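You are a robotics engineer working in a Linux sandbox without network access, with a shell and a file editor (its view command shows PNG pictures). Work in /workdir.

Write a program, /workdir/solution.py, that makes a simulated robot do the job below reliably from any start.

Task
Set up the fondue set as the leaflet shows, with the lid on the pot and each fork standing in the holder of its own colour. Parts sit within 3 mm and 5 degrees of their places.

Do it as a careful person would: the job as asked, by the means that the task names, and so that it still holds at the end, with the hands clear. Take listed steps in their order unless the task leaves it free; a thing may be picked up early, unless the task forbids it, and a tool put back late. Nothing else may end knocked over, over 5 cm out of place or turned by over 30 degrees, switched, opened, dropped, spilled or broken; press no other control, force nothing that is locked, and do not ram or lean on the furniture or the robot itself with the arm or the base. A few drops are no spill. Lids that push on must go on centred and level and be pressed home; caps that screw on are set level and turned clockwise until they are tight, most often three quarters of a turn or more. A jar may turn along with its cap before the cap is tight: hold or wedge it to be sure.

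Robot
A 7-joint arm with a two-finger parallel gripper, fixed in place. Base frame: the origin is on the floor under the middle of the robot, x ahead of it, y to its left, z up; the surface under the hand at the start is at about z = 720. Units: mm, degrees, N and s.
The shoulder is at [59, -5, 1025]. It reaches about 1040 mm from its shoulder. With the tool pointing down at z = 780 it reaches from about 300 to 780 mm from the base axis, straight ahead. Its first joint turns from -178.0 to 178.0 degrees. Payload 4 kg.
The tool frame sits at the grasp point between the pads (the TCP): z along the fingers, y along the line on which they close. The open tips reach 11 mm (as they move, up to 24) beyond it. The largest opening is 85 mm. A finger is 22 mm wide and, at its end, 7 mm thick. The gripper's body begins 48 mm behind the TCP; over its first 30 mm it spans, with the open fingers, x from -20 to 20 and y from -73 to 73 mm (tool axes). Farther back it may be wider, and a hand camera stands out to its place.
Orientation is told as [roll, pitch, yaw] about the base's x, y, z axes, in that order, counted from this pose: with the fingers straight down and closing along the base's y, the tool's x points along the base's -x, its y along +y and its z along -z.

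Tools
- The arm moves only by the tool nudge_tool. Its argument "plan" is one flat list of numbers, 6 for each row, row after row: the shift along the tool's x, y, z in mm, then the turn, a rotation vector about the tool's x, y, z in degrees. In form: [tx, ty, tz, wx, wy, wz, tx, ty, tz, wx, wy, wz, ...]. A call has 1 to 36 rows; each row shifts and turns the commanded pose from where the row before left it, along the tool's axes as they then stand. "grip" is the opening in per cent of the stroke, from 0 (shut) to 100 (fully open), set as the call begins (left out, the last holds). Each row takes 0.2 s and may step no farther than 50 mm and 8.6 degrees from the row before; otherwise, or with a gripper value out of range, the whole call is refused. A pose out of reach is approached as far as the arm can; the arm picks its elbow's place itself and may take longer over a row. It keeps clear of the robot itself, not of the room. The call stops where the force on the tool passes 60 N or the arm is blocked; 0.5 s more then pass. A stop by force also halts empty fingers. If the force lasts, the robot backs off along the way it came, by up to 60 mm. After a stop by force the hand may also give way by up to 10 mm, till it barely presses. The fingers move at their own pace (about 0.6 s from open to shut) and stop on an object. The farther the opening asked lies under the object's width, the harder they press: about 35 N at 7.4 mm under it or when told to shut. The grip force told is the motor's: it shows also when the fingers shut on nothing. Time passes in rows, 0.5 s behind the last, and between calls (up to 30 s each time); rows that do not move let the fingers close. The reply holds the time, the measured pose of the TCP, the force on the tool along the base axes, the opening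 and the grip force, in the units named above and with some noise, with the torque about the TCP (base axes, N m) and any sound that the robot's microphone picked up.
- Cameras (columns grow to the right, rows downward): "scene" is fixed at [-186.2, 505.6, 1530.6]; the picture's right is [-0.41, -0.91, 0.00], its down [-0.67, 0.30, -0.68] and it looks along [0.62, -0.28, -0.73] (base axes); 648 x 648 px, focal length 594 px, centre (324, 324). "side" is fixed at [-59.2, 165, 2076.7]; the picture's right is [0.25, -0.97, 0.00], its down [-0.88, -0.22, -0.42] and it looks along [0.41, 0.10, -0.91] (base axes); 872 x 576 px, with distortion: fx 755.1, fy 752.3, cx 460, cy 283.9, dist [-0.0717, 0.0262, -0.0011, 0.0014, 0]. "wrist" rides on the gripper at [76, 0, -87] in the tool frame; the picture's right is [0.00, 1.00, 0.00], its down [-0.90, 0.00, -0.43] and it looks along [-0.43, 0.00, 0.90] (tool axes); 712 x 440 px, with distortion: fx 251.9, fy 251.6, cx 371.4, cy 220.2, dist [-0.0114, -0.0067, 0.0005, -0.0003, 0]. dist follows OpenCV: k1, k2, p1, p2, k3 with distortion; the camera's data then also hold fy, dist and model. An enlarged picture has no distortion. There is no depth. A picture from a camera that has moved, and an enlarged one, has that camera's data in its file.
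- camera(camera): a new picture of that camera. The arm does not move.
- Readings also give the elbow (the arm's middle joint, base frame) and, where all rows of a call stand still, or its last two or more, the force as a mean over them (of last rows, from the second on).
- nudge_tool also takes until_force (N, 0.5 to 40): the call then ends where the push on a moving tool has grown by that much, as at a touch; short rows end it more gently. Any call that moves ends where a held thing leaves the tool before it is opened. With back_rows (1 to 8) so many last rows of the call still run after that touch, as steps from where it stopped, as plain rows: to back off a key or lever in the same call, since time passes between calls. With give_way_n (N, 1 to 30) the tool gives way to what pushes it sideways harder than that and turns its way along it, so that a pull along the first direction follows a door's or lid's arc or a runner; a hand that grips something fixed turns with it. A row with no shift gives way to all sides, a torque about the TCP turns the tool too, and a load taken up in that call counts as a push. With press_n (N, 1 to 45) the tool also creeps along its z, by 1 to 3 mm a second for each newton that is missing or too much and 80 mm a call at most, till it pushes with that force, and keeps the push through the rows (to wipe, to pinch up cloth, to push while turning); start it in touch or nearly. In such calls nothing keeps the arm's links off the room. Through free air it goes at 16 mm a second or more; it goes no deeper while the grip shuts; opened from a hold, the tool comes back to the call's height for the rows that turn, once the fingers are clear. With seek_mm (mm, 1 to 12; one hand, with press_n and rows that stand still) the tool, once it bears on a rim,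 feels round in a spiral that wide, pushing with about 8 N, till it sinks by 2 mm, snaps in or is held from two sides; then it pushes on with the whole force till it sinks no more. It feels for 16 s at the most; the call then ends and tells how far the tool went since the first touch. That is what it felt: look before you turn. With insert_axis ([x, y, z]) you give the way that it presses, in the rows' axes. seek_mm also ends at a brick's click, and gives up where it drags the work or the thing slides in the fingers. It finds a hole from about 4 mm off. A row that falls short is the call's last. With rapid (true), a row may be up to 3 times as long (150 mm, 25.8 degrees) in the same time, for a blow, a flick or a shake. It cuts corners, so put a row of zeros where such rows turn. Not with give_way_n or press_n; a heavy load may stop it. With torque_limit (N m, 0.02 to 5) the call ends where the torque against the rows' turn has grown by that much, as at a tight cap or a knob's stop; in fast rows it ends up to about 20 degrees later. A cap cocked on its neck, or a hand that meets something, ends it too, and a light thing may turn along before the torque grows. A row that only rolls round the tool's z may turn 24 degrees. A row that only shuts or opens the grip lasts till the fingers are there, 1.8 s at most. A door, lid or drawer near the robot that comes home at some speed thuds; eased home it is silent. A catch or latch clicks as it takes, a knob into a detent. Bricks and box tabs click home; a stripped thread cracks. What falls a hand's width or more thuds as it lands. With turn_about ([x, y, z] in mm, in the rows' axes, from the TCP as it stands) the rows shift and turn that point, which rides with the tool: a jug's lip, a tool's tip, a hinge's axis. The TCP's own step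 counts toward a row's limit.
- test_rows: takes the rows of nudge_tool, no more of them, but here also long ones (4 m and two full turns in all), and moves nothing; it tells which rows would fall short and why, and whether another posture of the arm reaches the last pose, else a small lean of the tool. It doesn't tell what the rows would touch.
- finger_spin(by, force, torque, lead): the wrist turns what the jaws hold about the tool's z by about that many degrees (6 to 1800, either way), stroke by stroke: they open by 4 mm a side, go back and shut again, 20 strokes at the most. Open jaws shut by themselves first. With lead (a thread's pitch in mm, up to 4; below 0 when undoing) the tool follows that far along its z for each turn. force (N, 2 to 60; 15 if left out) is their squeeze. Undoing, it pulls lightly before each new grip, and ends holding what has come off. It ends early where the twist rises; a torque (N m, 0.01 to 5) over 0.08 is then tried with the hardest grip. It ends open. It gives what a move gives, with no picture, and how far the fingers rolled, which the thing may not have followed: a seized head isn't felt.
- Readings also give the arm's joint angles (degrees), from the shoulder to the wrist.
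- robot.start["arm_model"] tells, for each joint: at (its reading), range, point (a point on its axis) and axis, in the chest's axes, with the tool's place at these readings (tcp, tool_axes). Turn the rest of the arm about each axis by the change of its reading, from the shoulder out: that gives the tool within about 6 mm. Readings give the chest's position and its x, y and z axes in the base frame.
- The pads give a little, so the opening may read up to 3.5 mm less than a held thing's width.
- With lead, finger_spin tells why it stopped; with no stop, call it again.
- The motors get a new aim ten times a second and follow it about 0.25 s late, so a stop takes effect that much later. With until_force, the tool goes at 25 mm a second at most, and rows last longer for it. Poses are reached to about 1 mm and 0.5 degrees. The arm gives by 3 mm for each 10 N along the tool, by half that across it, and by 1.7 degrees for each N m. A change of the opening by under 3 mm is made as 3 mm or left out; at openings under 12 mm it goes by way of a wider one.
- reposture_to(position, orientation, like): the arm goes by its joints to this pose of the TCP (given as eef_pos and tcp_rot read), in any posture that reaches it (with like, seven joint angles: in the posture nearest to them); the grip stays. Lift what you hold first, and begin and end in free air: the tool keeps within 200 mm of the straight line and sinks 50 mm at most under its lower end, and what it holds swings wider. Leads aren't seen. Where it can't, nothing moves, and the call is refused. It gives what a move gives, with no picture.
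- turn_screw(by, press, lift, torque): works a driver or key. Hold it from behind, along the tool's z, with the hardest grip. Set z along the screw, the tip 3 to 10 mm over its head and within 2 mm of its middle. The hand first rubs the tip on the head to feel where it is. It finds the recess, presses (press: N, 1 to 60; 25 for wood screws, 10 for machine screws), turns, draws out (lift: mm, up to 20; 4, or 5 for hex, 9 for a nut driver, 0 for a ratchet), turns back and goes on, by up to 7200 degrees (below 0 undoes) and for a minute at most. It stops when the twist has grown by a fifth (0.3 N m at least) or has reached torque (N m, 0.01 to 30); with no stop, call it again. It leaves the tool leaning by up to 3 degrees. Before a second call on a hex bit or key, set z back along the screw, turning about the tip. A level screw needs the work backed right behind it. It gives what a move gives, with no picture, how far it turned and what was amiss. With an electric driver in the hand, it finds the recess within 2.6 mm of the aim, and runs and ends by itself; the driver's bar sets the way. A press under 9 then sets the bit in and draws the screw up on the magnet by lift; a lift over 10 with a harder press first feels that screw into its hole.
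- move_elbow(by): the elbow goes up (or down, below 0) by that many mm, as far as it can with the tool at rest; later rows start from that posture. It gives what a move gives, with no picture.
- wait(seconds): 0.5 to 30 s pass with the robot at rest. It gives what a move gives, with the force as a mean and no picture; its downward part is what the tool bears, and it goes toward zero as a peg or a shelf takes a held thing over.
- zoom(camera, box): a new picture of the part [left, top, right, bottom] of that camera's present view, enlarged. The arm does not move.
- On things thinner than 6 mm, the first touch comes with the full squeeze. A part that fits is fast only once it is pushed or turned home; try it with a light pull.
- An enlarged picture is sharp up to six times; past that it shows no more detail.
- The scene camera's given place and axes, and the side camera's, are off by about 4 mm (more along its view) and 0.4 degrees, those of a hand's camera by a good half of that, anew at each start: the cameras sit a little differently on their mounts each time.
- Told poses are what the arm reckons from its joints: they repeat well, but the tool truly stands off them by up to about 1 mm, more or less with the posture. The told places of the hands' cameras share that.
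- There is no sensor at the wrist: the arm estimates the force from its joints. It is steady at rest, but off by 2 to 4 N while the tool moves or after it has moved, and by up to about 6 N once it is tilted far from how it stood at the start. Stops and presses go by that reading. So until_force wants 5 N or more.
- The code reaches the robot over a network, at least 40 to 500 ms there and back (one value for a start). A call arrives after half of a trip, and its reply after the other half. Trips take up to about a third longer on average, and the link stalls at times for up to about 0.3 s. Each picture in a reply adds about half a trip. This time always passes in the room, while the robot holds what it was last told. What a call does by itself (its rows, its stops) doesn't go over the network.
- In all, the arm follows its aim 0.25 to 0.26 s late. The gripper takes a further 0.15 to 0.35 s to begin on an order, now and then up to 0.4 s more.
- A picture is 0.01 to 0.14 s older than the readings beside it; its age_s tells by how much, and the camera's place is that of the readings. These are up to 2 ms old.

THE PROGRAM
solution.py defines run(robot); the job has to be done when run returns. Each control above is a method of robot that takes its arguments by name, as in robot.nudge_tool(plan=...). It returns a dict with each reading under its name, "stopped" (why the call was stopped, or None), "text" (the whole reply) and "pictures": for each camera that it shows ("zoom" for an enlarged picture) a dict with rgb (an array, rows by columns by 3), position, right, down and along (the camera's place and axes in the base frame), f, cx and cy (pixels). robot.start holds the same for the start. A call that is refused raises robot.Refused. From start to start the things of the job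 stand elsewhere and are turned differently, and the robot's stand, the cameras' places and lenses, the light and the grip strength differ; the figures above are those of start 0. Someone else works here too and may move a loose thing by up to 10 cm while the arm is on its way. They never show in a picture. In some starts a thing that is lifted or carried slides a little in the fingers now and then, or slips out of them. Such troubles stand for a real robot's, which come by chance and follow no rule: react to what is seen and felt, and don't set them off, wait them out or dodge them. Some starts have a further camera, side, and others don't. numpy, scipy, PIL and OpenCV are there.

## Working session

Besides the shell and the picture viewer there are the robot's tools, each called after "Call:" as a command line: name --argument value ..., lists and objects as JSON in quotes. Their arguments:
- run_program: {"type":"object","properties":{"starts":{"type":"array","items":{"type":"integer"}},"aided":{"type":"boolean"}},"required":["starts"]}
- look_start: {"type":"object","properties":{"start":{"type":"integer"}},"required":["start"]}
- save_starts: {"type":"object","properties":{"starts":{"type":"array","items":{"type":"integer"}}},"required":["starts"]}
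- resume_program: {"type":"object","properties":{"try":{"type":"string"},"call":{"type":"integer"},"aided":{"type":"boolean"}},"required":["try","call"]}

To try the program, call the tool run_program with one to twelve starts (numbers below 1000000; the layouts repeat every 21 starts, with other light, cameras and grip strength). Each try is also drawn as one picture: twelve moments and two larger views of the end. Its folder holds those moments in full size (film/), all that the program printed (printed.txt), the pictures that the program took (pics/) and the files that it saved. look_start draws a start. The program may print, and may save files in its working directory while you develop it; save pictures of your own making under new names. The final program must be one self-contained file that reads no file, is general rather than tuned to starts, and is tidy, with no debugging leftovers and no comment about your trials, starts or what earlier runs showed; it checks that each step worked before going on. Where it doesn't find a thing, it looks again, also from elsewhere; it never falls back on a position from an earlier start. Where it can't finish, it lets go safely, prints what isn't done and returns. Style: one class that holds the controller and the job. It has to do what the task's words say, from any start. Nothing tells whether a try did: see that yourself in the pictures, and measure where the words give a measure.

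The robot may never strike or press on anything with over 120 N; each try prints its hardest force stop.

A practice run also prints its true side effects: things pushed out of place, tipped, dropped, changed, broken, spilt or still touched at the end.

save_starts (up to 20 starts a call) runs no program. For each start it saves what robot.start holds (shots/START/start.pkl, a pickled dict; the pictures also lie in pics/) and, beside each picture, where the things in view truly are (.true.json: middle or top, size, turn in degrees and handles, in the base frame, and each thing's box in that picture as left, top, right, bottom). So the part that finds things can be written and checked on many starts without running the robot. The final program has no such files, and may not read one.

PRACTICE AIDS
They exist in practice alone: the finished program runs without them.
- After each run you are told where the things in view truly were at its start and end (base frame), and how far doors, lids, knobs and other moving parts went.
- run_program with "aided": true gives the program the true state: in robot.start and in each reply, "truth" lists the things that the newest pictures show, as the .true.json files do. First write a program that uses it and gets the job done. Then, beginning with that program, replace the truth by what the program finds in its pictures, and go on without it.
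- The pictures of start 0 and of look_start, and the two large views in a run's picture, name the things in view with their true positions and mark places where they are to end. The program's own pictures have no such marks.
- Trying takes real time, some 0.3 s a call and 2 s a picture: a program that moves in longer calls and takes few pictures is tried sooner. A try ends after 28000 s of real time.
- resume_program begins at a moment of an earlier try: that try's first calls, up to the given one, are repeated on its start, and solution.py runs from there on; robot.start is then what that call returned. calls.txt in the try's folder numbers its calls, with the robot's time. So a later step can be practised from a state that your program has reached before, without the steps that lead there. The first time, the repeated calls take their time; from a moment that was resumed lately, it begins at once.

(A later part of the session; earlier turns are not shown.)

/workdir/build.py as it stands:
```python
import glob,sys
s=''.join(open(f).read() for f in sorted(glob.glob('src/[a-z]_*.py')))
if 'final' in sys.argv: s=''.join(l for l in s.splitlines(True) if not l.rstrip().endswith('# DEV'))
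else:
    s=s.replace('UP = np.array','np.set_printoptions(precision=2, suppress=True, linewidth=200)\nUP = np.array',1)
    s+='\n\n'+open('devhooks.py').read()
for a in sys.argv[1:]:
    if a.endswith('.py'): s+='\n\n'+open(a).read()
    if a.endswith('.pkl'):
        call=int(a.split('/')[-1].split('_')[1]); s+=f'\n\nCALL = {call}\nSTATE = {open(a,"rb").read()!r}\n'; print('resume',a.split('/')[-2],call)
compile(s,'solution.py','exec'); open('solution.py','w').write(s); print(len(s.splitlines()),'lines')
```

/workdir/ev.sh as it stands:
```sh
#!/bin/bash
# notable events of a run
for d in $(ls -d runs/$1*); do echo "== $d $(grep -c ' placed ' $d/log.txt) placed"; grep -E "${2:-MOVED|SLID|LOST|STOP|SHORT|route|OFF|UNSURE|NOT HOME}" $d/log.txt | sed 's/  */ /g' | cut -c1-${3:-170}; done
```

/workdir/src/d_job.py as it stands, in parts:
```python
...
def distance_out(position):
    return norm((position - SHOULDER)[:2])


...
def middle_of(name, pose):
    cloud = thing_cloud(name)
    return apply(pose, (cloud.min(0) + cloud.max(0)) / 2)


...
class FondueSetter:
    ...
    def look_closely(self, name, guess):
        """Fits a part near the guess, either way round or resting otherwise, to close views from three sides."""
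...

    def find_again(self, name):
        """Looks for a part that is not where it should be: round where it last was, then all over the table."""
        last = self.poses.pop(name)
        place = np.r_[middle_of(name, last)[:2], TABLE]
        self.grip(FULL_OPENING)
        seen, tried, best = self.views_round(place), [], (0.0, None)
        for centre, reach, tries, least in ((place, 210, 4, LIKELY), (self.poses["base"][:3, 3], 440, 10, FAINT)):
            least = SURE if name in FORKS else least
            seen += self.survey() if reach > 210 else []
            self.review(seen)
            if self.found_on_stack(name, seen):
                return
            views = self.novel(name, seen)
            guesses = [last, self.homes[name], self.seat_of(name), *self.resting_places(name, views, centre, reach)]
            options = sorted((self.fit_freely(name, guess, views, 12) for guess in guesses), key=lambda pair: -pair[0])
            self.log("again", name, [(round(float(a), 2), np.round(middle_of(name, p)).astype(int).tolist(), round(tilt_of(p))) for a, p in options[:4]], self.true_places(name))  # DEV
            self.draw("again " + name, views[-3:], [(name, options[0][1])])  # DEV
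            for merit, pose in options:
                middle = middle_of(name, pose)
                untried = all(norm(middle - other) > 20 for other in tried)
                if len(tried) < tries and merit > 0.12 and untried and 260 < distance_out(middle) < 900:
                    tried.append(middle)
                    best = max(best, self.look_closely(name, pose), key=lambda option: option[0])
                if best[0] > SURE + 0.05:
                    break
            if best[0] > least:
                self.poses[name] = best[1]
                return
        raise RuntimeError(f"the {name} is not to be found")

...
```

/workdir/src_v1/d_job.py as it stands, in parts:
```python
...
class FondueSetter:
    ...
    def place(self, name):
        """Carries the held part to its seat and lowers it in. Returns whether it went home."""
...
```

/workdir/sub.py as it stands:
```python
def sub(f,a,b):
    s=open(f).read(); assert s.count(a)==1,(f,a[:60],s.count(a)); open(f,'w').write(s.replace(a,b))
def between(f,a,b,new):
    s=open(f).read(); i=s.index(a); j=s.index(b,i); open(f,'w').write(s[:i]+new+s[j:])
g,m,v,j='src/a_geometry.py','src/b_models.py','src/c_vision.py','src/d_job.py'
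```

Call:
run_program --starts '[114,102,126,127,128,129,130,131,132,133,134,135]' --aided false

```text
start 114: the program ran to its end; ended at 696 s after 327 calls; force stops 0; side effects: none; picture: runs/038_start114/film.png
truly, at the start (base frame, mm): fondue stand base middle [488.0, 374.0, 749.0], turned -45.0 degrees; burner cup middle [243.0, 278.0, 734.0], turned 26.0 degrees; fuel tin middle [356.0, 252.0, 738.0], turned -80.0 degrees; flame collar middle [414.0, 197.0, 728.0], turned -61.0 degrees; bowed leg middle [374.0, 683.0, 781.0], turned 50.0 degrees; bowed leg middle [415.0, 650.0, 781.0], turned 50.0 degrees; bowed leg middle [455.0, 617.0, 781.0], turned 50.0 degrees; pot ring middle [305.0, 530.0, 725.0], turned -20.0 degrees; fondue pot middle [771.0, 196.0, 751.0], turned -122.0 degrees; pot lid middle [553.0, 125.0, 740.0], turned -47.0 degrees; red fondue fork middle [218.0, 444.0, 808.0], turned -45.0 degrees; yellow fondue fork middle [157.0, 444.0, 808.0], turned -45.0 degrees; green fondue fork middle [248.0, 414.0, 808.0], turned -45.0 degrees; blue fondue fork middle [187.0, 413.0, 808.0], turned -45.0 degrees; white fondue fork middle [217.0, 383.0, 808.0], turned -45.0 degrees; orange fondue fork middle [188.0, 475.0, 808.0], turned -45.0 degrees
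truly, at the end (base frame, mm): fondue stand base middle [488.0, 374.0, 749.0], turned -45.0 degrees; burner cup middle [488.0, 375.0, 743.0], turned 81.0 degrees; fuel tin middle [488.0, 375.0, 751.0], turned 9.0 degrees; flame collar middle [489.0, 375.0, 765.0], turned 15.0 degrees; bowed leg middle [437.0, 324.0, 778.0], turned -135.0 degrees; bowed leg middle [470.0, 443.0, 778.0], turned 105.0 degrees; bowed leg middle [557.0, 355.0, 778.0], turned -15.0 degrees; pot ring middle [482.0, 368.0, 819.0], turned -45.0 degrees; fondue pot middle [488.0, 374.0, 849.0], turned -135.0 degrees; pot lid middle [488.0, 374.0, 894.0], turned -17.0 degrees; red fondue fork middle [417.0, 447.0, 811.0], turned 0.0 degrees; yellow fondue fork middle [392.0, 413.0, 812.0], turned -46.0 degrees; green fondue fork middle [386.0, 366.0, 811.0], turned -135.0 degrees; blue fondue fork middle [476.0, 274.0, 812.0], turned 59.0 degrees; white fondue fork middle [525.0, 279.0, 811.0], turned -77.0 degrees; orange fondue fork middle [556.0, 303.0, 811.0], turned -103.0 degrees
The fondue set is set up.

start 102: the program ran to its end; ended at 832 s after 352 calls; force stops 0; side effects: none; picture: runs/038_start102/film.png
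truly, at the start (base frame, mm): fondue stand base middle [527.0, 241.0, 749.0], turned -48.0 degrees; burner cup middle [309.0, 211.0, 734.0], turned -154.0 degrees; fuel tin middle [362.0, 144.0, 738.0], turned -38.0 degrees; flame collar middle [397.0, 64.0, 728.0], turned -45.0 degrees; bowed leg middle [438.0, 575.0, 781.0], turned 39.0 degrees; bowed leg middle [470.0, 534.0, 781.0], turned 39.0 degrees; bowed leg middle [503.0, 494.0, 781.0], turned 39.0 degrees; pot ring middle [362.0, 426.0, 725.0], turned -142.0 degrees; fondue pot middle [757.0, 60.0, 751.0], turned 152.0 degrees; pot lid middle [578.0, -39.0, 740.0], turned 0.0 degrees; red fondue fork middle [242.0, 334.0, 808.0], turned -49.0 degrees; yellow fondue fork middle [180.0, 338.0, 808.0], turned -49.0 degrees; green fondue fork middle [270.0, 302.0, 808.0], turned -49.0 degrees; blue fondue fork middle [208.0, 305.0, 808.0], turned -49.0 degrees; white fondue fork middle [237.0, 273.0, 808.0], turned -49.0 degrees; orange fondue fork middle [213.0, 367.0, 808.0], turned -49.0 degrees
truly, at the end (base frame, mm): fondue stand base middle [527.0, 241.0, 749.0], turned -48.0 degrees; burner cup middle [528.0, 242.0, 743.0], turned -141.0 degrees; fuel tin middle [528.0, 242.0, 751.0], turned -116.0 degrees; flame collar middle [528.0, 242.0, 765.0], turned -48.0 degrees; bowed leg middle [474.0, 194.0, 778.0], turned -138.0 degrees; bowed leg middle [512.0, 311.0, 778.0], turned 102.0 degrees; bowed leg middle [595.0, 219.0, 778.0], turned -18.0 degrees; pot ring middle [526.0, 249.0, 819.0], turned -168.0 degrees; fondue pot middle [528.0, 241.0, 849.0], turned -139.0 degrees; pot lid middle [529.0, 241.0, 894.0], turned 27.0 degrees; red fondue fork middle [459.0, 321.0, 811.0], turned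 177.0 degrees; yellow fondue fork middle [437.0, 279.0, 812.0], turned 177.0 degrees; green fondue fork middle [428.0, 235.0, 811.0], turned -137.0 degrees; blue fondue fork middle [512.0, 141.0, 811.0], turned 57.0 degrees; white fondue fork middle [560.0, 144.0, 811.0], turned 87.0 degrees; orange fondue fork middle [592.0, 166.0, 812.0], turned 129.0 degrees
The fondue set is set up.

start 126: the program ran to its end; ended at 577 s after 310 calls; force stops 0; side effects: none; picture: runs/038_start126/film.png
truly, at the start (base frame, mm): fondue stand base middle [479.0, 316.0, 749.0], turned -45.0 degrees; burner cup middle [179.0, 298.0, 734.0], turned -131.0 degrees; fuel tin middle [272.0, 278.0, 738.0], turned -45.0 degrees; flame collar middle [386.0, 113.0, 728.0], turned 76.0 degrees; bowed leg middle [443.0, 624.0, 781.0], turned 40.0 degrees; bowed leg middle [476.0, 584.0, 781.0], turned 40.0 degrees; bowed leg middle [510.0, 545.0, 781.0], turned 40.0 degrees; pot ring middle [342.0, 484.0, 725.0], turned -23.0 degrees; fondue pot middle [706.0, 185.0, 751.0], turned 53.0 degrees; pot lid middle [563.0, 28.0, 740.0], turned -28.0 degrees; red fondue fork middle [242.0, 407.0, 808.0], turned -45.0 degrees; yellow fondue fork middle [181.0, 407.0, 808.0], turned -45.0 degrees; green fondue fork middle [272.0, 377.0, 808.0], turned -45.0 degrees; blue fondue fork middle [211.0, 376.0, 808.0], turned -45.0 degrees; white fondue fork middle [241.0, 346.0, 808.0], turned -45.0 degrees; orange fondue fork middle [212.0, 438.0, 808.0], turned -45.0 degrees
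truly, at the end (base frame, mm): fondue stand base middle [479.0, 316.0, 749.0], turned -45.0 degrees; burner cup middle [479.0, 317.0, 743.0], turned -176.0 degrees; fuel tin middle [479.0, 316.0, 751.0], turned 74.0 degrees; flame collar middle [479.0, 316.0, 765.0], turned 105.0 degrees; bowed leg middle [428.0, 266.0, 778.0], turned -135.0 degrees; bowed leg middle [460.0, 385.0, 778.0], turned 105.0 degrees; bowed leg middle [548.0, 297.0, 778.0], turned -15.0 degrees; pot ring middle [473.0, 310.0, 819.0], turned -45.0 degrees; fondue pot middle [479.0, 317.0, 849.0], turned 45.0 degrees; pot lid middle [479.0, 317.0, 894.0], turned 2.0 degrees; red fondue fork middle [407.0, 388.0, 811.0], turned 0.0 degrees; yellow fondue fork middle [380.0, 349.0, 811.0], turned -48.0 degrees; green fondue fork middle [375.0, 309.0, 811.0], turned -125.0 degrees; blue fondue fork middle [470.0, 211.0, 812.0], turned 60.0 degrees; white fondue fork middle [517.0, 222.0, 812.0], turned -76.0 degrees; orange fondue fork middle [555.0, 242.0, 811.0], turned -104.0 degrees
The fondue set is set up.

start 127: the program ran to its end; ended at 581 s after 306 calls; force stops 0; side effects: none; picture: runs/038_start127/film.png
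truly, at the start (base frame, mm): fondue stand base middle [514.0, 351.0, 749.0], turned -45.0 degrees; burner cup middle [295.0, 300.0, 734.0], turned 89.0 degrees; fuel tin middle [331.0, 211.0, 738.0], turned -9.0 degrees; flame collar middle [473.0, 141.0, 728.0], turned -23.0 degrees; bowed leg middle [498.0, 661.0, 781.0], turned 43.0 degrees; bowed leg middle [533.0, 622.0, 781.0], turned 43.0 degrees; bowed leg middle [569.0, 584.0, 781.0], turned 43.0 degrees; pot ring middle [378.0, 519.0, 725.0], turned -23.0 degrees; fondue pot middle [696.0, 199.0, 751.0], turned -48.0 degrees; pot lid middle [601.0, 59.0, 740.0], turned -53.0 degrees; red fondue fork middle [246.0, 436.0, 808.0], turned -49.0 degrees; yellow fondue fork middle [185.0, 439.0, 808.0], turned -49.0 degrees; green fondue fork middle [275.0, 404.0, 808.0], turned -49.0 degrees; blue fondue fork middle [213.0, 407.0, 808.0], turned -49.0 degrees; white fondue fork middle [242.0, 375.0, 808.0], turned -49.0 degrees; orange fondue fork middle [218.0, 468.0, 808.0], turned -49.0 degrees
truly, at the end (base frame, mm): fondue stand base middle [514.0, 351.0, 749.0], turned -45.0 degrees; burner cup middle [515.0, 352.0, 743.0], turned 148.0 degrees; fuel tin middle [514.0, 352.0, 751.0], turned -69.0 degrees; flame collar middle [514.0, 352.0, 765.0], turned -15.0 degrees; bowed leg middle [464.0, 301.0, 778.0], turned -135.0 degrees; bowed leg middle [496.0, 421.0, 778.0], turned 105.0 degrees; bowed leg middle [583.0, 333.0, 778.0], turned -15.0 degrees; pot ring middle [508.0, 346.0, 819.0], turned -45.0 degrees; fondue pot middle [514.0, 351.0, 849.0], turned 44.0 degrees; pot lid middle [514.0, 351.0, 894.0], turned -9.0 degrees; red fondue fork middle [443.0, 424.0, 811.0], turned 0.0 degrees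; yellow fondue fork middle [415.0, 384.0, 811.0], turned -45.0 degrees; green fondue fork middle [412.0, 343.0, 811.0], turned -135.0 degrees; blue fondue fork middle [506.0, 249.0, 811.0], turned -45.0 degrees; white fondue fork middle [548.0, 252.0, 812.0], turned 105.0 degrees; orange fondue fork middle [584.0, 279.0, 812.0], turned -90.0 degrees
The fondue set is set up.

start 128: the program ran to its end; ended at 570 s after 304 calls; force stops 0; side effects: none; picture: runs/038_start128/film.png
truly, at the start (base frame, mm): fondue stand base middle [534.0, 248.0, 749.0], turned -43.0 degrees; burner cup middle [357.0, 165.0, 734.0], turned -132.0 degrees; fuel tin middle [420.0, 117.0, 738.0], turned -38.0 degrees; flame collar middle [450.0, 40.0, 728.0], turned -139.0 degrees; bowed leg middle [491.0, 570.0, 781.0], turned 43.0 degrees; bowed leg middle [527.0, 532.0, 781.0], turned 43.0 degrees; bowed leg middle [563.0, 494.0, 781.0], turned 43.0 degrees; pot ring middle [397.0, 458.0, 725.0], turned -47.0 degrees; fondue pot middle [798.0, 126.0, 751.0], turned -37.0 degrees; pot lid middle [686.0, -20.0, 740.0], turned -64.0 degrees; red fondue fork middle [288.0, 337.0, 808.0], turned -43.0 degrees; yellow fondue fork middle [227.0, 334.0, 808.0], turned -43.0 degrees; green fondue fork middle [319.0, 308.0, 808.0], turned -43.0 degrees; blue fondue fork middle [258.0, 305.0, 808.0], turned -43.0 degrees; white fondue fork middle [289.0, 276.0, 808.0], turned -43.0 degrees; orange fondue fork middle [256.0, 366.0, 808.0], turned -43.0 degrees
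truly, at the end (base frame, mm): fondue stand base middle [534.0, 248.0, 749.0], turned -43.0 degrees; burner cup middle [534.0, 247.0, 743.0], turned 5.0 degrees; fuel tin middle [534.0, 248.0, 751.0], turned -111.0 degrees; flame collar middle [534.0, 248.0, 765.0], turned -103.0 degrees; bowed leg middle [485.0, 196.0, 778.0], turned -133.0 degrees; bowed leg middle [513.0, 316.0, 778.0], turned 107.0 degrees; bowed leg middle [603.0, 232.0, 778.0], turned -13.0 degrees; pot ring middle [528.0, 241.0, 819.0], turned -43.0 degrees; fondue pot middle [534.0, 247.0, 849.0], turned 46.0 degrees; pot lid middle [534.0, 248.0, 894.0], turned -32.0 degrees; red fondue fork middle [458.0, 317.0, 812.0], turned -178.0 degrees; yellow fondue fork middle [441.0, 281.0, 811.0], turned -72.0 degrees; green fondue fork middle [429.0, 235.0, 812.0], turned -133.0 degrees; blue fondue fork middle [532.0, 147.0, 812.0], turned -133.0 degrees; white fondue fork middle [573.0, 149.0, 812.0], turned -74.0 degrees; orange fondue fork middle [611.0, 175.0, 812.0], turned -89.0 degrees
The fondue set is set up.

start 129: the program ran to its end; ended at 684 s after 304 calls; force stops 0; side effects: none; picture: runs/038_start129/film.png
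truly, at the start (base frame, mm): fondue stand base middle [479.0, 316.0, 749.0], turned -45.0 degrees; burner cup middle [277.0, 271.0, 734.0], turned 41.0 degrees; fuel tin middle [347.0, 201.0, 738.0], turned -62.0 degrees; flame collar middle [423.0, 109.0, 728.0], turned -172.0 degrees; bowed leg middle [475.0, 590.0, 781.0], turned 39.0 degrees; bowed leg middle [507.0, 550.0, 781.0], turned 39.0 degrees; bowed leg middle [540.0, 509.0, 781.0], turned 39.0 degrees; pot ring middle [342.0, 484.0, 725.0], turned -23.0 degrees; fondue pot middle [746.0, 219.0, 751.0], turned 172.0 degrees; pot lid middle [609.0, 45.0, 740.0], turned 94.0 degrees; red fondue fork middle [245.0, 398.0, 808.0], turned -54.0 degrees; yellow fondue fork middle [184.0, 407.0, 808.0], turned -54.0 degrees; green fondue fork middle [270.0, 364.0, 808.0], turned -54.0 degrees; blue fondue fork middle [210.0, 372.0, 808.0], turned -54.0 degrees; white fondue fork middle [235.0, 338.0, 808.0], turned -54.0 degrees; orange fondue fork middle [219.0, 433.0, 808.0], turned -54.0 degrees
truly, at the end (base frame, mm): fondue stand base middle [479.0, 316.0, 749.0], turned -45.0 degrees; burner cup middle [479.0, 316.0, 743.0], turned 41.0 degrees; fuel tin middle [479.0, 317.0, 751.0], turned -152.0 degrees; flame collar middle [478.0, 317.0, 765.0], turned 165.0 degrees; bowed leg middle [428.0, 266.0, 778.0], turned -135.0 degrees; bowed leg middle [460.0, 385.0, 778.0], turned 105.0 degrees; bowed leg middle [548.0, 298.0, 778.0], turned -15.0 degrees; pot ring middle [472.0, 310.0, 819.0], turned -45.0 degrees; fondue pot middle [479.0, 317.0, 849.0], turned -135.0 degrees; pot lid middle [479.0, 317.0, 894.0], turned 124.0 degrees; red fondue fork middle [406.0, 392.0, 811.0], turned -1.0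 degrees; yellow fondue fork middle [385.0, 354.0, 812.0], turned -90.0 degrees; green fondue fork middle [375.0, 305.0, 812.0], turned -135.0 degrees; blue fondue fork middle [468.0, 212.0, 812.0], turned -135.0 degrees; white fondue fork middle [513.0, 220.0, 811.0], turned -75.0 degrees; orange fondue fork middle [551.0, 243.0, 811.0], turned -90.0 degrees
The fondue set is set up.

start 130: the program ran to its end; ended at 546 s after 306 calls; force stops 0; side effects: none; picture: runs/038_start130/film.png
truly, at the start (base frame, mm): fondue stand base middle [534.0, 342.0, 749.0], turned -46.0 degrees; burner cup middle [310.0, 299.0, 734.0], turned -54.0 degrees; fuel tin middle [396.0, 210.0, 738.0], turned -13.0 degrees; flame collar middle [474.0, 166.0, 728.0], turned -42.0 degrees; bowed leg middle [501.0, 658.0, 781.0], turned 42.0 degrees; bowed leg middle [536.0, 619.0, 781.0], turned 42.0 degrees; bowed leg middle [571.0, 581.0, 781.0], turned 42.0 degrees; pot ring middle [378.0, 519.0, 725.0], turned -23.0 degrees; fondue pot middle [773.0, 173.0, 751.0], turned -143.0 degrees; pot lid middle [590.0, 56.0, 740.0], turned -14.0 degrees; red fondue fork middle [256.0, 462.0, 808.0], turned -44.0 degrees; yellow fondue fork middle [194.0, 461.0, 808.0], turned -44.0 degrees; green fondue fork middle [286.0, 432.0, 808.0], turned -44.0 degrees; blue fondue fork middle [225.0, 431.0, 808.0], turned -44.0 degrees; white fondue fork middle [256.0, 401.0, 808.0], turned -44.0 degrees; orange fondue fork middle [225.0, 492.0, 808.0], turned -44.0 degrees
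truly, at the end (base frame, mm): fondue stand base middle [534.0, 342.0, 749.0], turned -46.0 degrees; burner cup middle [534.0, 343.0, 743.0], turned -55.0 degrees; fuel tin middle [533.0, 343.0, 751.0], turned -59.0 degrees; flame collar middle [533.0, 343.0, 765.0], turned -47.0 degrees; bowed leg middle [483.0, 293.0, 778.0], turned -136.0 degrees; bowed leg middle [518.0, 412.0, 778.0], turned 104.0 degrees; bowed leg middle [603.0, 322.0, 778.0], turned -16.0 degrees; pot ring middle [528.0, 336.0, 819.0], turned -47.0 degrees; fondue pot middle [534.0, 342.0, 849.0], turned -136.0 degrees; pot lid middle [534.0, 342.0, 894.0], turned 14.0 degrees; red fondue fork middle [464.0, 415.0, 811.0], turned -2.0 degrees; yellow fondue fork middle [443.0, 379.0, 811.0], turned -91.0 degrees; green fondue fork middle [430.0, 333.0, 812.0], turned 44.0 degrees; blue fondue fork middle [522.0, 240.0, 811.0], turned -137.0 degrees; white fondue fork middle [563.0, 247.0, 812.0], turned 118.0 degrees; orange fondue fork middle [604.0, 270.0, 812.0], turned -106.0 degrees
The fondue set is set up.

start 131: the program ran to its end; ended at 704 s after 308 calls; force stops 0; side effects: none; picture: runs/038_start131/film.png
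truly, at the start (base frame, mm): fondue stand base middle [546.0, 202.0, 749.0], turned -45.0 degrees; burner cup middle [366.0, 140.0, 734.0], turned -49.0 degrees; fuel tin middle [406.0, 84.0, 738.0], turned 48.0 degrees; flame collar middle [470.0, 4.0, 728.0], turned -74.0 degrees; bowed leg middle [439.0, 551.0, 781.0], turned 55.0 degrees; bowed leg middle [482.0, 522.0, 781.0], turned 55.0 degrees; bowed leg middle [525.0, 493.0, 781.0], turned 55.0 degrees; pot ring middle [375.0, 387.0, 725.0], turned -20.0 degrees; fondue pot middle [761.0, 91.0, 751.0], turned -51.0 degrees; pot lid middle [640.0, -96.0, 740.0], turned 155.0 degrees; red fondue fork middle [260.0, 291.0, 808.0], turned -26.0 degrees; yellow fondue fork middle [202.0, 271.0, 808.0], turned -26.0 degrees; green fondue fork middle [298.0, 272.0, 808.0], turned -26.0 degrees; blue fondue fork middle [240.0, 252.0, 808.0], turned -26.0 degrees; white fondue fork middle [279.0, 233.0, 808.0], turned -26.0 degrees; orange fondue fork middle [221.0, 310.0, 808.0], turned -26.0 degrees
truly, at the end (base frame, mm): fondue stand base middle [546.0, 202.0, 749.0], turned -45.0 degrees; burner cup middle [546.0, 203.0, 743.0], turned -123.0 degrees; fuel tin middle [545.0, 202.0, 751.0], turned 64.0 degrees; flame collar middle [545.0, 202.0, 765.0], turned -45.0 degrees; bowed leg middle [496.0, 152.0, 778.0], turned -135.0 degrees; bowed leg middle [527.0, 271.0, 778.0], turned 105.0 degrees; bowed leg middle [615.0, 184.0, 778.0], turned -15.0 degrees; pot ring middle [540.0, 196.0, 819.0], turned -45.0 degrees; fondue pot middle [546.0, 202.0, 849.0], turned 46.0 degrees; pot lid middle [546.0, 201.0, 894.0], turned -174.0 degrees; red fondue fork middle [469.0, 274.0, 811.0], turned 90.0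 degrees; yellow fondue fork middle [451.0, 241.0, 811.0], turned -16.0 degrees; green fondue fork middle [441.0, 195.0, 811.0], turned -144.0 degrees; blue fondue fork middle [536.0, 97.0, 812.0], turned 60.0 degrees; white fondue fork middle [585.0, 108.0, 812.0], turned 90.0 degrees; orange fondue fork middle [622.0, 132.0, 811.0], turned -75.0 degrees
The fondue set is set up.

start 132: the program ran to its end; ended at 428 s after 157 calls; force stops 0; side effects: none; picture: runs/038_start132/film.png
truly, at the start (base frame, mm): fondue stand base middle [471.0, 225.0, 749.0], turned -42.0 degrees; burner cup middle [265.0, 183.0, 734.0], turned -67.0 degrees; fuel tin middle [346.0, 108.0, 738.0], turned -20.0 degrees; flame collar middle [419.0, 33.0, 728.0], turned -46.0 degrees; bowed leg middle [413.0, 568.0, 781.0], turned 42.0 degrees; bowed leg middle [447.0, 529.0, 781.0], turned 42.0 degrees; bowed leg middle [482.0, 490.0, 781.0], turned 42.0 degrees; pot ring middle [342.0, 413.0, 725.0], turned -23.0 degrees; fondue pot middle [703.0, 118.0, 751.0], turned 121.0 degrees; pot lid middle [573.0, -21.0, 740.0], turned -56.0 degrees; red fondue fork middle [254.0, 338.0, 808.0], turned -45.0 degrees; yellow fondue fork middle [192.0, 338.0, 808.0], turned -45.0 degrees; green fondue fork middle [284.0, 308.0, 808.0], turned -45.0 degrees; blue fondue fork middle [222.0, 307.0, 808.0], turned -45.0 degrees; white fondue fork middle [253.0, 277.0, 808.0], turned -45.0 degrees; orange fondue fork middle [223.0, 369.0, 808.0], turned -45.0 degrees
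truly, at the end (base frame, mm): fondue stand base middle [471.0, 225.0, 749.0], turned -42.0 degrees; burner cup middle [239.0, 159.0, 734.0], turned -71.0 degrees; fuel tin middle [346.0, 108.0, 738.0], turned -20.0 degrees; flame collar middle [419.0, 33.0, 728.0], turned -46.0 degrees; bowed leg middle [413.0, 568.0, 781.0], turned 42.0 degrees; bowed leg middle [447.0, 529.0, 781.0], turned 42.0 degrees; bowed leg middle [482.0, 490.0, 781.0], turned 42.0 degrees; pot ring middle [342.0, 413.0, 725.0], turned -23.0 degrees; fondue pot middle [703.0, 118.0, 751.0], turned 121.0 degrees; pot lid middle [573.0, -21.0, 740.0], turned -56.0 degrees; red fondue fork middle [254.0, 338.0, 808.0], turned -45.0 degrees; yellow fondue fork middle [192.0, 338.0, 808.0], turned -45.0 degrees; green fondue fork middle [284.0, 308.0, 808.0], turned -45.0 degrees; blue fondue fork middle [222.0, 307.0, 808.0], turned -45.0 degrees; white fondue fork middle [253.0, 277.0, 808.0], turned -45.0 degrees; orange fondue fork middle [223.0, 369.0, 808.0], turned -45.0 degrees
Stopped: the cup lies where the fingers cannot get at it.
Not in place: cup, tin, collar, first leg, second leg, third leg, ring, pot, lid, red fork, orange fork, yellow fork, green fork, blue fork, white fork.

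start 133: the program ran to its end; ended at 612 s after 306 calls; force stops 0; side effects: none; picture: runs/038_start133/film.png
truly, at the start (base frame, mm): fondue stand base middle [479.0, 316.0, 749.0], turned -45.0 degrees; burner cup middle [289.0, 244.0, 734.0], turned -52.0 degrees; fuel tin middle [376.0, 135.0, 738.0], turned 142.0 degrees; flame collar middle [436.0, 83.0, 728.0], turned -126.0 degrees; bowed leg middle [454.0, 616.0, 781.0], turned 50.0 degrees; bowed leg middle [494.0, 583.0, 781.0], turned 50.0 degrees; bowed leg middle [534.0, 550.0, 781.0], turned 50.0 degrees; pot ring middle [344.0, 486.0, 725.0], turned -28.0 degrees; fondue pot middle [720.0, 216.0, 751.0], turned -64.0 degrees; pot lid middle [569.0, 119.0, 740.0], turned -46.0 degrees; red fondue fork middle [234.0, 403.0, 808.0], turned -52.0 degrees; yellow fondue fork middle [173.0, 410.0, 808.0], turned -52.0 degrees; green fondue fork middle [260.0, 369.0, 808.0], turned -52.0 degrees; blue fondue fork middle [199.0, 376.0, 808.0], turned -52.0 degrees; white fondue fork middle [225.0, 342.0, 808.0], turned -52.0 degrees; orange fondue fork middle [207.0, 437.0, 808.0], turned -52.0 degrees
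truly, at the end (base frame, mm): fondue stand base middle [479.0, 316.0, 749.0], turned -45.0 degrees; burner cup middle [480.0, 316.0, 743.0], turned -112.0 degrees; fuel tin middle [479.0, 316.0, 751.0], turned 127.0 degrees; flame collar middle [479.0, 316.0, 765.0], turned -105.0 degrees; bowed leg middle [429.0, 266.0, 778.0], turned -135.0 degrees; bowed leg middle [460.0, 385.0, 778.0], turned 105.0 degrees; bowed leg middle [548.0, 297.0, 778.0], turned -15.0 degrees; pot ring middle [473.0, 310.0, 819.0], turned -45.0 degrees; fondue pot middle [479.0, 317.0, 849.0], turned 45.0 degrees; pot lid middle [479.0, 317.0, 894.0], turned -31.0 degrees; red fondue fork middle [409.0, 388.0, 812.0], turned 0.0 degrees; yellow fondue fork middle [383.0, 348.0, 812.0], turned -90.0 degrees; green fondue fork middle [376.0, 304.0, 812.0], turned 60.0 degrees; blue fondue fork middle [468.0, 211.0, 812.0], turned -135.0 degrees; white fondue fork middle [513.0, 220.0, 811.0], turned 120.0 degrees; orange fondue fork middle [551.0, 247.0, 812.0], turned -90.0 degrees
The fondue set is set up.

start 134: the program ran to its end; ended at 561 s after 306 calls; force stops 0; side effects: none; picture: runs/038_start134/film.png
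truly, at the start (base frame, mm): fondue stand base middle [514.0, 281.0, 749.0], turned -45.0 degrees; burner cup middle [309.0, 237.0, 734.0], turned -43.0 degrees; fuel tin middle [383.0, 158.0, 738.0], turned -165.0 degrees; flame collar middle [473.0, 68.0, 728.0], turned -71.0 degrees; bowed leg middle [472.0, 595.0, 781.0], turned 47.0 degrees; bowed leg middle [510.0, 559.0, 781.0], turned 47.0 degrees; bowed leg middle [548.0, 523.0, 781.0], turned 47.0 degrees; pot ring middle [378.0, 448.0, 725.0], turned -23.0 degrees; fondue pot middle [811.0, 166.0, 751.0], turned 124.0 degrees; pot lid middle [706.0, -20.0, 740.0], turned 172.0 degrees; red fondue fork middle [248.0, 355.0, 808.0], turned -28.0 degrees; yellow fondue fork middle [190.0, 336.0, 808.0], turned -28.0 degrees; green fondue fork middle [286.0, 335.0, 808.0], turned -28.0 degrees; blue fondue fork middle [228.0, 316.0, 808.0], turned -28.0 degrees; white fondue fork middle [265.0, 296.0, 808.0], turned -28.0 degrees; orange fondue fork middle [210.0, 375.0, 808.0], turned -28.0 degrees
truly, at the end (base frame, mm): fondue stand base middle [514.0, 281.0, 749.0], turned -45.0 degrees; burner cup middle [515.0, 281.0, 743.0], turned -28.0 degrees; fuel tin middle [515.0, 281.0, 751.0], turned 165.0 degrees; flame collar middle [514.0, 280.0, 765.0], turned -45.0 degrees; bowed leg middle [464.0, 230.0, 778.0], turned -135.0 degrees; bowed leg middle [496.0, 350.0, 778.0], turned 105.0 degrees; bowed leg middle [583.0, 262.0, 778.0], turned -15.0 degrees; pot ring middle [508.0, 275.0, 819.0], turned -45.0 degrees; fondue pot middle [514.0, 282.0, 849.0], turned -136.0 degrees; pot lid middle [514.0, 282.0, 894.0], turned -159.0 degrees; red fondue fork middle [442.0, 353.0, 811.0], turned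 89.0 degrees; yellow fondue fork middle [418.0, 315.0, 811.0], turned -46.0 degrees; green fondue fork middle [412.0, 272.0, 811.0], turned -135.0 degrees; blue fondue fork middle [507.0, 182.0, 812.0], turned -136.0 degrees; white fondue fork middle [546.0, 186.0, 812.0], turned 105.0 degrees; orange fondue fork middle [583.0, 210.0, 811.0], turned 74.0 degrees
The fondue set is set up.

start 135: the program ran to its end; ended at 551 s after 307 calls; force stops 0; side effects: none; picture: runs/038_start135/film.png
truly, at the start (base frame, mm): fondue stand base middle [488.0, 374.0, 749.0], turned -45.0 degrees; burner cup middle [243.0, 278.0, 734.0], turned 26.0 degrees; fuel tin middle [356.0, 252.0, 738.0], turned -80.0 degrees; flame collar middle [414.0, 197.0, 728.0], turned -61.0 degrees; bowed leg middle [374.0, 683.0, 781.0], turned 50.0 degrees; bowed leg middle [415.0, 650.0, 781.0], turned 50.0 degrees; bowed leg middle [455.0, 617.0, 781.0], turned 50.0 degrees; pot ring middle [305.0, 530.0, 725.0], turned -20.0 degrees; fondue pot middle [771.0, 196.0, 751.0], turned -122.0 degrees; pot lid middle [553.0, 125.0, 740.0], turned -47.0 degrees; red fondue fork middle [218.0, 444.0, 808.0], turned -45.0 degrees; yellow fondue fork middle [157.0, 444.0, 808.0], turned -45.0 degrees; green fondue fork middle [248.0, 414.0, 808.0], turned -45.0 degrees; blue fondue fork middle [187.0, 413.0, 808.0], turned -45.0 degrees; white fondue fork middle [217.0, 383.0, 808.0], turned -45.0 degrees; orange fondue fork middle [188.0, 475.0, 808.0], turned -45.0 degrees
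truly, at the end (base frame, mm): fondue stand base middle [488.0, 374.0, 749.0], turned -45.0 degrees; burner cup middle [489.0, 374.0, 743.0], turned 11.0 degrees; fuel tin middle [488.0, 374.0, 751.0], turned 9.0 degrees; flame collar middle [488.0, 374.0, 765.0], turned -46.0 degrees; bowed leg middle [438.0, 324.0, 778.0], turned -135.0 degrees; bowed leg middle [470.0, 443.0, 778.0], turned 105.0 degrees; bowed leg middle [557.0, 355.0, 778.0], turned -15.0 degrees; pot ring middle [482.0, 369.0, 819.0], turned -45.0 degrees; fondue pot middle [488.0, 375.0, 849.0], turned -135.0 degrees; pot lid middle [489.0, 375.0, 894.0], turned -17.0 degrees; red fondue fork middle [416.0, 447.0, 811.0], turned 180.0 degrees; yellow fondue fork middle [395.0, 412.0, 811.0], turned -45.0 degrees; green fondue fork middle [390.0, 364.0, 811.0], turned -136.0 degrees; blue fondue fork middle [475.0, 272.0, 812.0], turned 179.0 degrees; white fondue fork middle [519.0, 278.0, 811.0], turned 104.0 degrees; orange fondue fork middle [564.0, 300.0, 811.0], turned -104.0 degrees
The fondue set is set up.
```

```bash
cd /workdir && sed 's/  */ /g' runs/038_start132/log.txt | awk '$1>60' | cut -c1-220 | head -90
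```

```text
 79.5 #28 legs [0.63 0.59 0.65 0.08 0.1 0.13]
 90.6 #34 forks [0.66 0.73 0.68 0.77 0.71 0.68]
 90.6 #34 tints ['green', 'white', 'red', 'blue', 'orange', 'yellow'] [0.64 0.75 0.6 0.73 0.74 0.66] [0.08 0. 0.19 0.02 0.11 0.14]
 90.6 #34 grasp cup twist -56.15 lean 11.99 bend 22.2 width 54 cost 0.0
 98.7 #37 fit cup [-0.14 0.11 0.07 -0.06 -0.08 -0.07] support 0.61
 98.7 #37 
 103.9 #39 gripped 54.0 [ 0.4 0.06 -0.51 -0.08 -0. 0.17] [1.6, 0.9, -0.1] 27.2
 105.4 #41 hold firm [-0.01 -0.29 -0.46 0.02 0.23 0.02] foot [ 0.13 -0.3 -0.47] [0.56 0.57 0.57 0.57 0.57 0.17 0.14] 54.0
 105.4 #41 
 105.4 #41 lower cup twist -25.87 lean 12.23 bend 53.69
 105.4 #41 way cup 80 0
 108.3 #42 STOP stopped in row 4: the held thing left the tool; the commanded pose is [300.7, 194.2, 833.2] [2.2, 0.7, -0.6] 0.0
 108.3 #42 LOST cup [300.7 194.2 833.2]
 119.7 #49 on stack cup 0.0
 119.7 #49 again cup [(0.62, [239, 159, 734], 1), (0.62, [239, 159, 734], 0), (0.61, [239, 159, 734], 0), (0.33, [243, 158, 750], 110)] []
 133.8 #55 options [0.08 0.11 0.07 0.08 0.21 0.21 0.02 0.06 0.05 0.04 0.1 0.03 0.04 0.03 0.03 0.07 0.07 0.05 0.04 0.18 0.04 0.06 0.11 0.07 0.12 0.03 0.09]
 133.8 #55 closely cup 0.21 [414.17 75.46 799.69] 
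 155.5 #65 on stack cup 0.31
 155.5 #65 again cup [(0.59, [238, 159, 734], 1), (0.58, [238, 159, 734], 1), (0.51, [901, -34, 793], 11), (0.46, [615, 468, 756], 87)] []
 182.4 #71 options [0.03 0.04 0.05 0.24 0.3 0.3 0.08 0.2 0.08 0.07 0.1 0.07 0.05 0.09 0.04 0.5 0.5 0.39 0.21 0.19 0.09 0.08 0.1 0.07 0.04 0.03 0.03]
 182.4 #71 closely cup 0.52 [956.97 -53.82 735.78] 
 182.4 #71 UNSEATED cup [ 474.19 -299.98 -7.28 -2.91 -3.18 -2.6 ] 
 182.4 #71 grasp cup twist 4.24 lean 39.34 bend 24.65 width 54 cost 20
 194.4 #74 fit cup [-2.71 -1.21 0.01 -0.51 0.5 -7.89] support 0.58
 194.4 #74 
 201.5 #77 gripped 0.0 [ 6.26 0.8 -5.57 0.14 0.52 -0.09] [-3.4, 1.4, 6.0] 17.9
 205.3 #79 SHORT [912.7, -46.2, 789.4] [6.1, 67.9, 18.2, 53.1, -17.7, 22.1, 2.2] 76.0
 205.3 #79 LOST cup [912.7 -46.2 789.4]
 216.3 #86 on stack cup 0.0
 216.3 #86 again cup [(0.55, [1042, -38, 735], 3), (0.55, [1077, 53, 735], 2), (0.55, [1077, 53, 735], 2), (0.54, [1042, -38, 735], 2)] []
 238.8 #96 on stack cup 0.32
 238.8 #96 again cup [(0.57, [238, 159, 735], 2), (0.57, [238, 159, 735], 2), (0.46, [975, -57, 737], 6), (0.46, [238, 159, 750], 121)] []
 263.3 #102 options [0.37 0.3 0.44 0.21 0.33 0.24 0.28 0.35 0.27 0.37 0.25 0.21 0.3 0.27 0.22 0.22 0.26 0.24 0.23 0.16 0.16 0.17 0.16 0.32 0.16 0.19 0.17]
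 263.3 #102 closely cup 0.44 [608.49 470.96 760.83] 
 277.8 #108 options [0.1 0.1 0.11 0.14 0.19 0.13 0.16 0.13 0.25 0.14 0.14 0.13 0.2 0.16 0.29 0.18 0.14 0.1 0.13 0.11 0.12 0.09 0.14 0.21 0.08 0.13 0.12]
 277.8 #108 closely cup 0.29 [780.8 603.38 750.89] 
 291.6 #114 options [0.27 0.28 0.27 0.26 0.27 0.23 0.2 0.27 0.31 0.48 0.21 0.23 0.21 0.28 0.19 0.22 0.21 0.22 0.23 0.17 0.17 0.2 0.21 0.17 0.17 0.2 0.18]
 291.6 #114 closely cup 0.35 [670.36 364.9 794.33] 
 305.7 #120 options [0.25 0.26 0.24 0.26 0.25 0.23 0.21 0.22 0.27 0.22 0.21 0.19 0.23 0.29 0.45 0.22 0.24 0.24 0.26 0.19 0.2 0.15 0.2 0.2 0.18 0.18 0.19]
 305.7 #120 closely cup 0.45 [748.65 437.17 807.94] 
 319.1 #126 options [0.17 0.17 0.18 0.14 0.17 0.16 0.14 0.13 0.18 0.22 0.16 0.2 0.06 0.16 0.13 0.18 0.17 0.15 0.18 0.17 0.15 0.18 0.11 0.2 0.11 0.12 0.12]
 319.1 #126 closely cup 0.22 [805.47 330.72 794.64] 
 333.8 #132 options [0.17 0.18 0.19 0.17 0.21 0.19 0.13 0.17 0.09 0.2 0.08 0.33 0.22 0.16 0.26 0.17 0.18 0.17 0.15 0.18 0.12 0.17 0.13 0.18 0.25 0.15 0.25]
 333.8 #132 closely cup 0.33 [860.09 346.24 803.3 ] 
 348.0 #138 options [0.17 0.16 0.17 0.26 0.19 0.16 0.14 0.16 0.16 0.15 0.36 0.14 0.2 0.18 0.14 0.16 0.21 0.15 0.17 0.17 0.11 0.11 0.18 0.15 0.19 0.11 0.17]
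 348.0 #138 closely cup 0.32 [859.82 352.27 801.77] 
 367.7 #144 options [0.09 0.11 0.08 0.08 0.14 0.08 0.1 0.2 0.06 0.09 0.08 0.18 0.2 0.09 0.17 0.08 0.1 0.1 0.13 0.12 0.12 0.08 0.07 0.08 0.1 0.12 0.09]
 367.7 #144 closely cup 0.14 [ 85.89 331.86 748.45] 
 381.3 #150 options [0.05 0.05 0.06 0.08 0.07 0.08 0.11 0.11 0.09 0.13 0.07 0.07 0.07 0.13 0.12 0.09 0.08 0.06 0.1 0.09 0.07 0.06 0.06 0.08 0.06 0.08 0.05]
 381.3 #150 closely cup 0.13 [ 78.54 220.76 793.64] 
 397.3 #156 options [0.12 0.12 0.13 0.11 0.1 0.11 0.12 0.08 0.08 0.12 0.12 0.08 0.11 0.11 0.27 0.1 0.08 0.09 0.13 0.09 0.08 0.09 0.1 0.11 0.08 0.1 0.06]
 397.3 #156 closely cup 0.25 [368.13 -94.5 748.53] 
 397.3 #156 UNSEATED cup [ 74.44 344.72 82.51 1.52 -105.99 1.15] 
 397.3 #156 STOPPED the cup lies where the fingers cannot get at it
```

View /workdir/runs/038_start132/film.png

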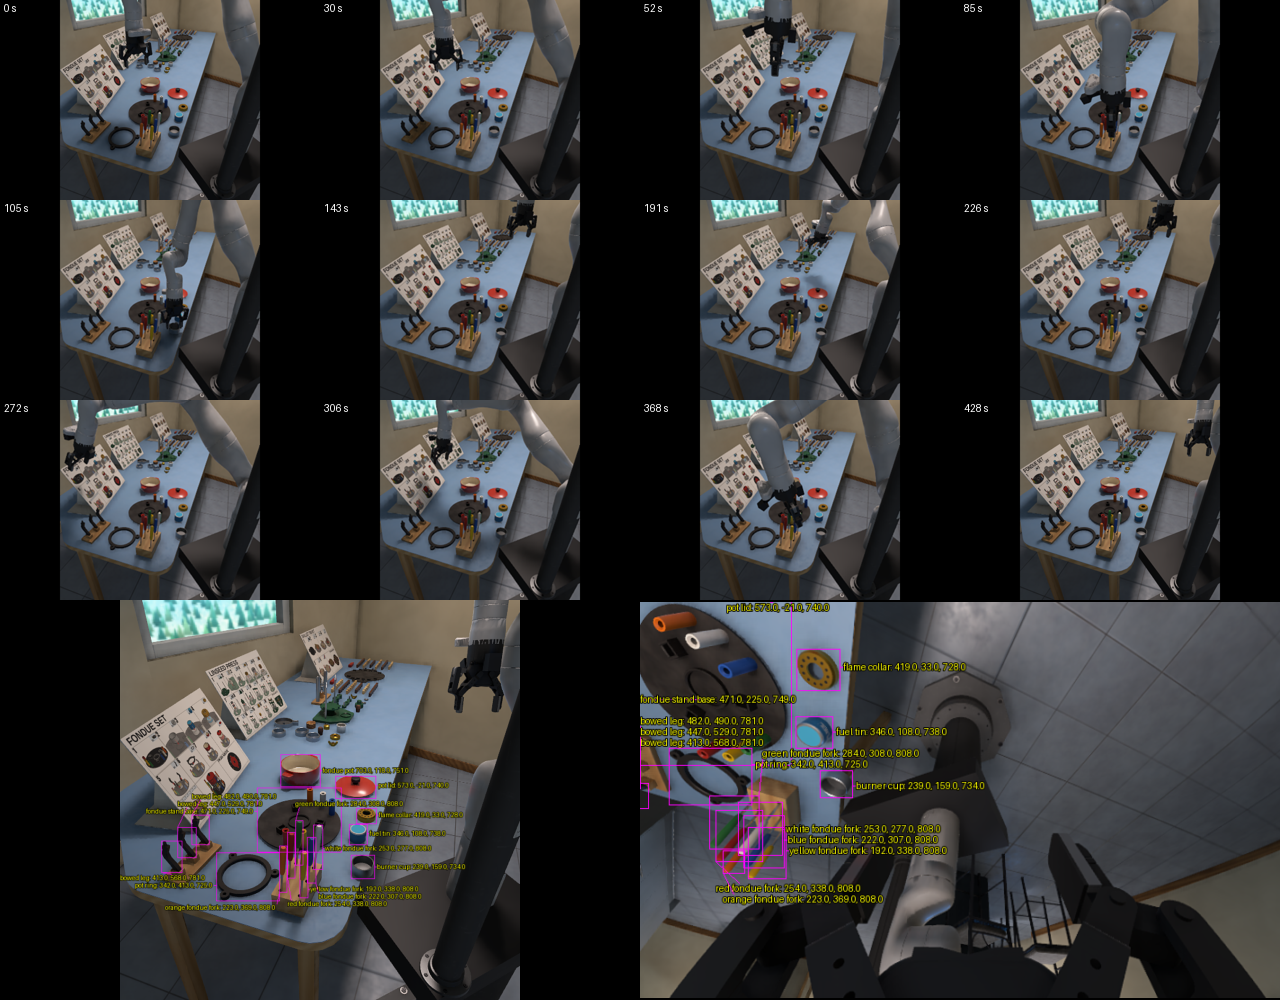

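```bash
cd /workdir && sed -n 578,600p src/d_job.py; ./ev.sh 038 "NOT HOME|LOST|UNSEATED|ASTRAY|TIGHT|SHORT|UNFOLD" 150
```

```text
    def handiest(self, name, options):
        """Rates how well the hand can work on a part and draw back from it, for each option of cost, pose of the
        part, pose of the tool and opening. Returns the best rating and that option's place in the list.
        """
        floor, standoff = lowest(name, options[0][1]), HANDLING[kind_of(name)].standoff
        obstacles, best = self.obstacles(name, floor + 3), (HOPELESS, 0)
        costs = [cost + strain(tool) for cost, _, tool, _ in options]
        for k in np.argsort(costs):
            if ROOMY - costs[k] <= max(best[0], HOPELESS / 2):
                break
            cloud = hand_cloud(round(options[k][3]))
            tools = [options[k][2] @ shift(z=-standoff * share) for share in (0, 0.3, 0.6, 1)]
            if apply(tools[0], cloud)[:, 2].min() > floor - 1 and strain(tools[-1]) < -HOPELESS:
                room = gap(obstacles, cloud, tools).min()
                cost = costs[k] + 50 * sum(close_to(tools[-1], goal, 100, 12) for goal in self.unreached)
                best = max(best, (room - 4 * max(8 - room, 0) - cost, k)) if room > 1.5 else best
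        return best

    def best_place(self, name, places, hold, width):
        """The handiest of the places for a part that is held so, after its rating."""
        rating, k = self.handiest(name, [(cost, pose, pose @ inv(hold), width + 12) for cost, pose in places])
        return rating, places[k][1]

== runs/038_start102 15 placed
 1.0 #1 UNFOLD [-28.4, 23.7, -67.7, 79.3, 21.8, 91.1, 142.9]
 643.6 #278 LOST orange fork [ 336.2 389.9 1071.6]
 674.0 #291 UNSEATED orange fork [-40.03 344.73 43.38 -4.36 -89.65 -4.38] 
 729.2 #312 UNSEATED orange fork [ 133.97 -235.24 -3.83 -4.74 -89.38 -4.78] 
== runs/038_start114 15 placed
 1.4 #1 UNFOLD [75.6, 18.7, 1.0, 85.0, -0.3, 76.2, 105.4]
 112.8 #42 LOST cup [339.3 330.3 833.3]
 141.2 #55 UNSEATED cup [-221.21 -61.62 -8.71 -0.15 0. 0.25] 
== runs/038_start126 15 placed
 0.8 #1 UNFOLD [37.0, 11.4, -7.3, 99.6, 1.5, 69.1, 135.4]
== runs/038_start127 15 placed
 1.3 #1 UNFOLD [19.4, 14.2, -21.9, 88.2, 5.3, 78.6, 138.3]
== runs/038_start128 15 placed
 0.8 #1 UNFOLD [-0.1, 15.2, -37.9, 87.5, 9.4, 80.4, 141.6]
== runs/038_start129 15 placed
 1.0 #1 UNFOLD [-5.1, 22.9, -45.2, 80.4, 16.1, 83.3, 140.3]
== runs/038_start130 15 placed
 1.3 #1 UNFOLD [72.5, 19.1, -0.2, 88.0, 0.1, 72.9, 107.2]
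== runs/038_start131 15 placed
 1.0 #1 UNFOLD [0.2, 27.4, 37.8, 75.9, -16.5, 82.3, -143.3]
== runs/038_start132 0 placed
 1.4 #1 UNFOLD [27.6, 27.0, -12.7, 75.4, 5.8, 78.3, 139.8]
 108.3 #42 LOST cup [300.7 194.2 833.2]
 182.4 #71 UNSEATED cup [ 474.19 -299.98 -7.28 -2.91 -3.18 -2.6 ] 
 205.3 #79 SHORT [912.7, -46.2, 789.4] [6.1, 67.9, 18.2, 53.1, -17.7, 22.1, 2.2] 76.0
 205.3 #79 LOST cup [912.7 -46.2 789.4]
 397.3 #156 UNSEATED cup [ 74.44 344.72 82.51 1.52 -105.99 1.15] 
== runs/038_start133 15 placed
 0.9 #1 UNFOLD [42.3, 16.6, -3.1, 93.3, 1.0, 70.1, 134.4]
== runs/038_start134 15 placed
 1.3 #1 UNFOLD [23.6, 15.2, -18.5, 87.0, 4.9, 78.6, 137.5]
== runs/038_start135 15 placed
 1.3 #1 UNFOLD [-39.6, 22.1, -80.0, 85.5, 21.8, 90.4, 140.6]
```

```bash
cd /workdir && python3 - <<'EOF'
from sub import *
sub(j, '''                middle = middle_of(name, pose)
                untried = all(norm(middle - other) > 20 for other in tried)
                if len(tried) < tries and merit > 0.12 and untried and 260 < distance_out(middle) < 900:
                    tried.append(middle)
                    best = max(best, self.look_closely(name, pose), key=lambda option: option[0])
''', '''                middle = middle_of(name, pose)
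                untried = all(norm(middle - other) > 20 for other in tried)
                if len(tried) < tries and merit > 0.12 and untried and self.in_work_area(middle):
                    tried.append(middle)
                    found = self.look_closely(name, pose)
                    best = found if found[0] > best[0] and self.in_work_area(middle_of(name, found[1])) else best
''')
sub(j, '''    def find_again(self, name):
''', '''    def in_work_area(self, place):
        """Whether a place is clear of the robot and belongs to this set rather than to the others on the table."""
        return distance_out(place) > 180 and norm(place[:2] - self.poses["base"][:2, 3]) < 470

    def find_again(self, name):
''')
EOF
cat exp/lost.py; ls runs/038_start132/state_*; python3 build.py exp/lost.py runs/038_start132/state_42_lost_cup.pkl; sed -n 40,44p runs/038_start132/calls.txt
```

```text
def run(robot):
    j = resumed(robot, STATE)
    name = j.job
    try:
        j.poses[name] = j.tool() @ j.hold if j.hold is not None else j.poses[name]
        j.find_again(name)
        j.install(name)
    except RuntimeError as e:
        j.log("STOPPED", e)
runs/038_start132/state_156_try_cup.pkl
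runs/038_start132/state_34_try_cup.pkl
runs/038_start132/state_42_lost_cup.pkl
runs/038_start132/state_71_try_cup.pkl
runs/038_start132/state_79_lost_cup.pkl
resume 038_start132 42
1778 lines
40 105.4 s nudge_tool
41 105.6 s zoom
42 108.3 s nudge_tool
43 110.0 s nudge_tool
44 114.0 s nudge_tool
```

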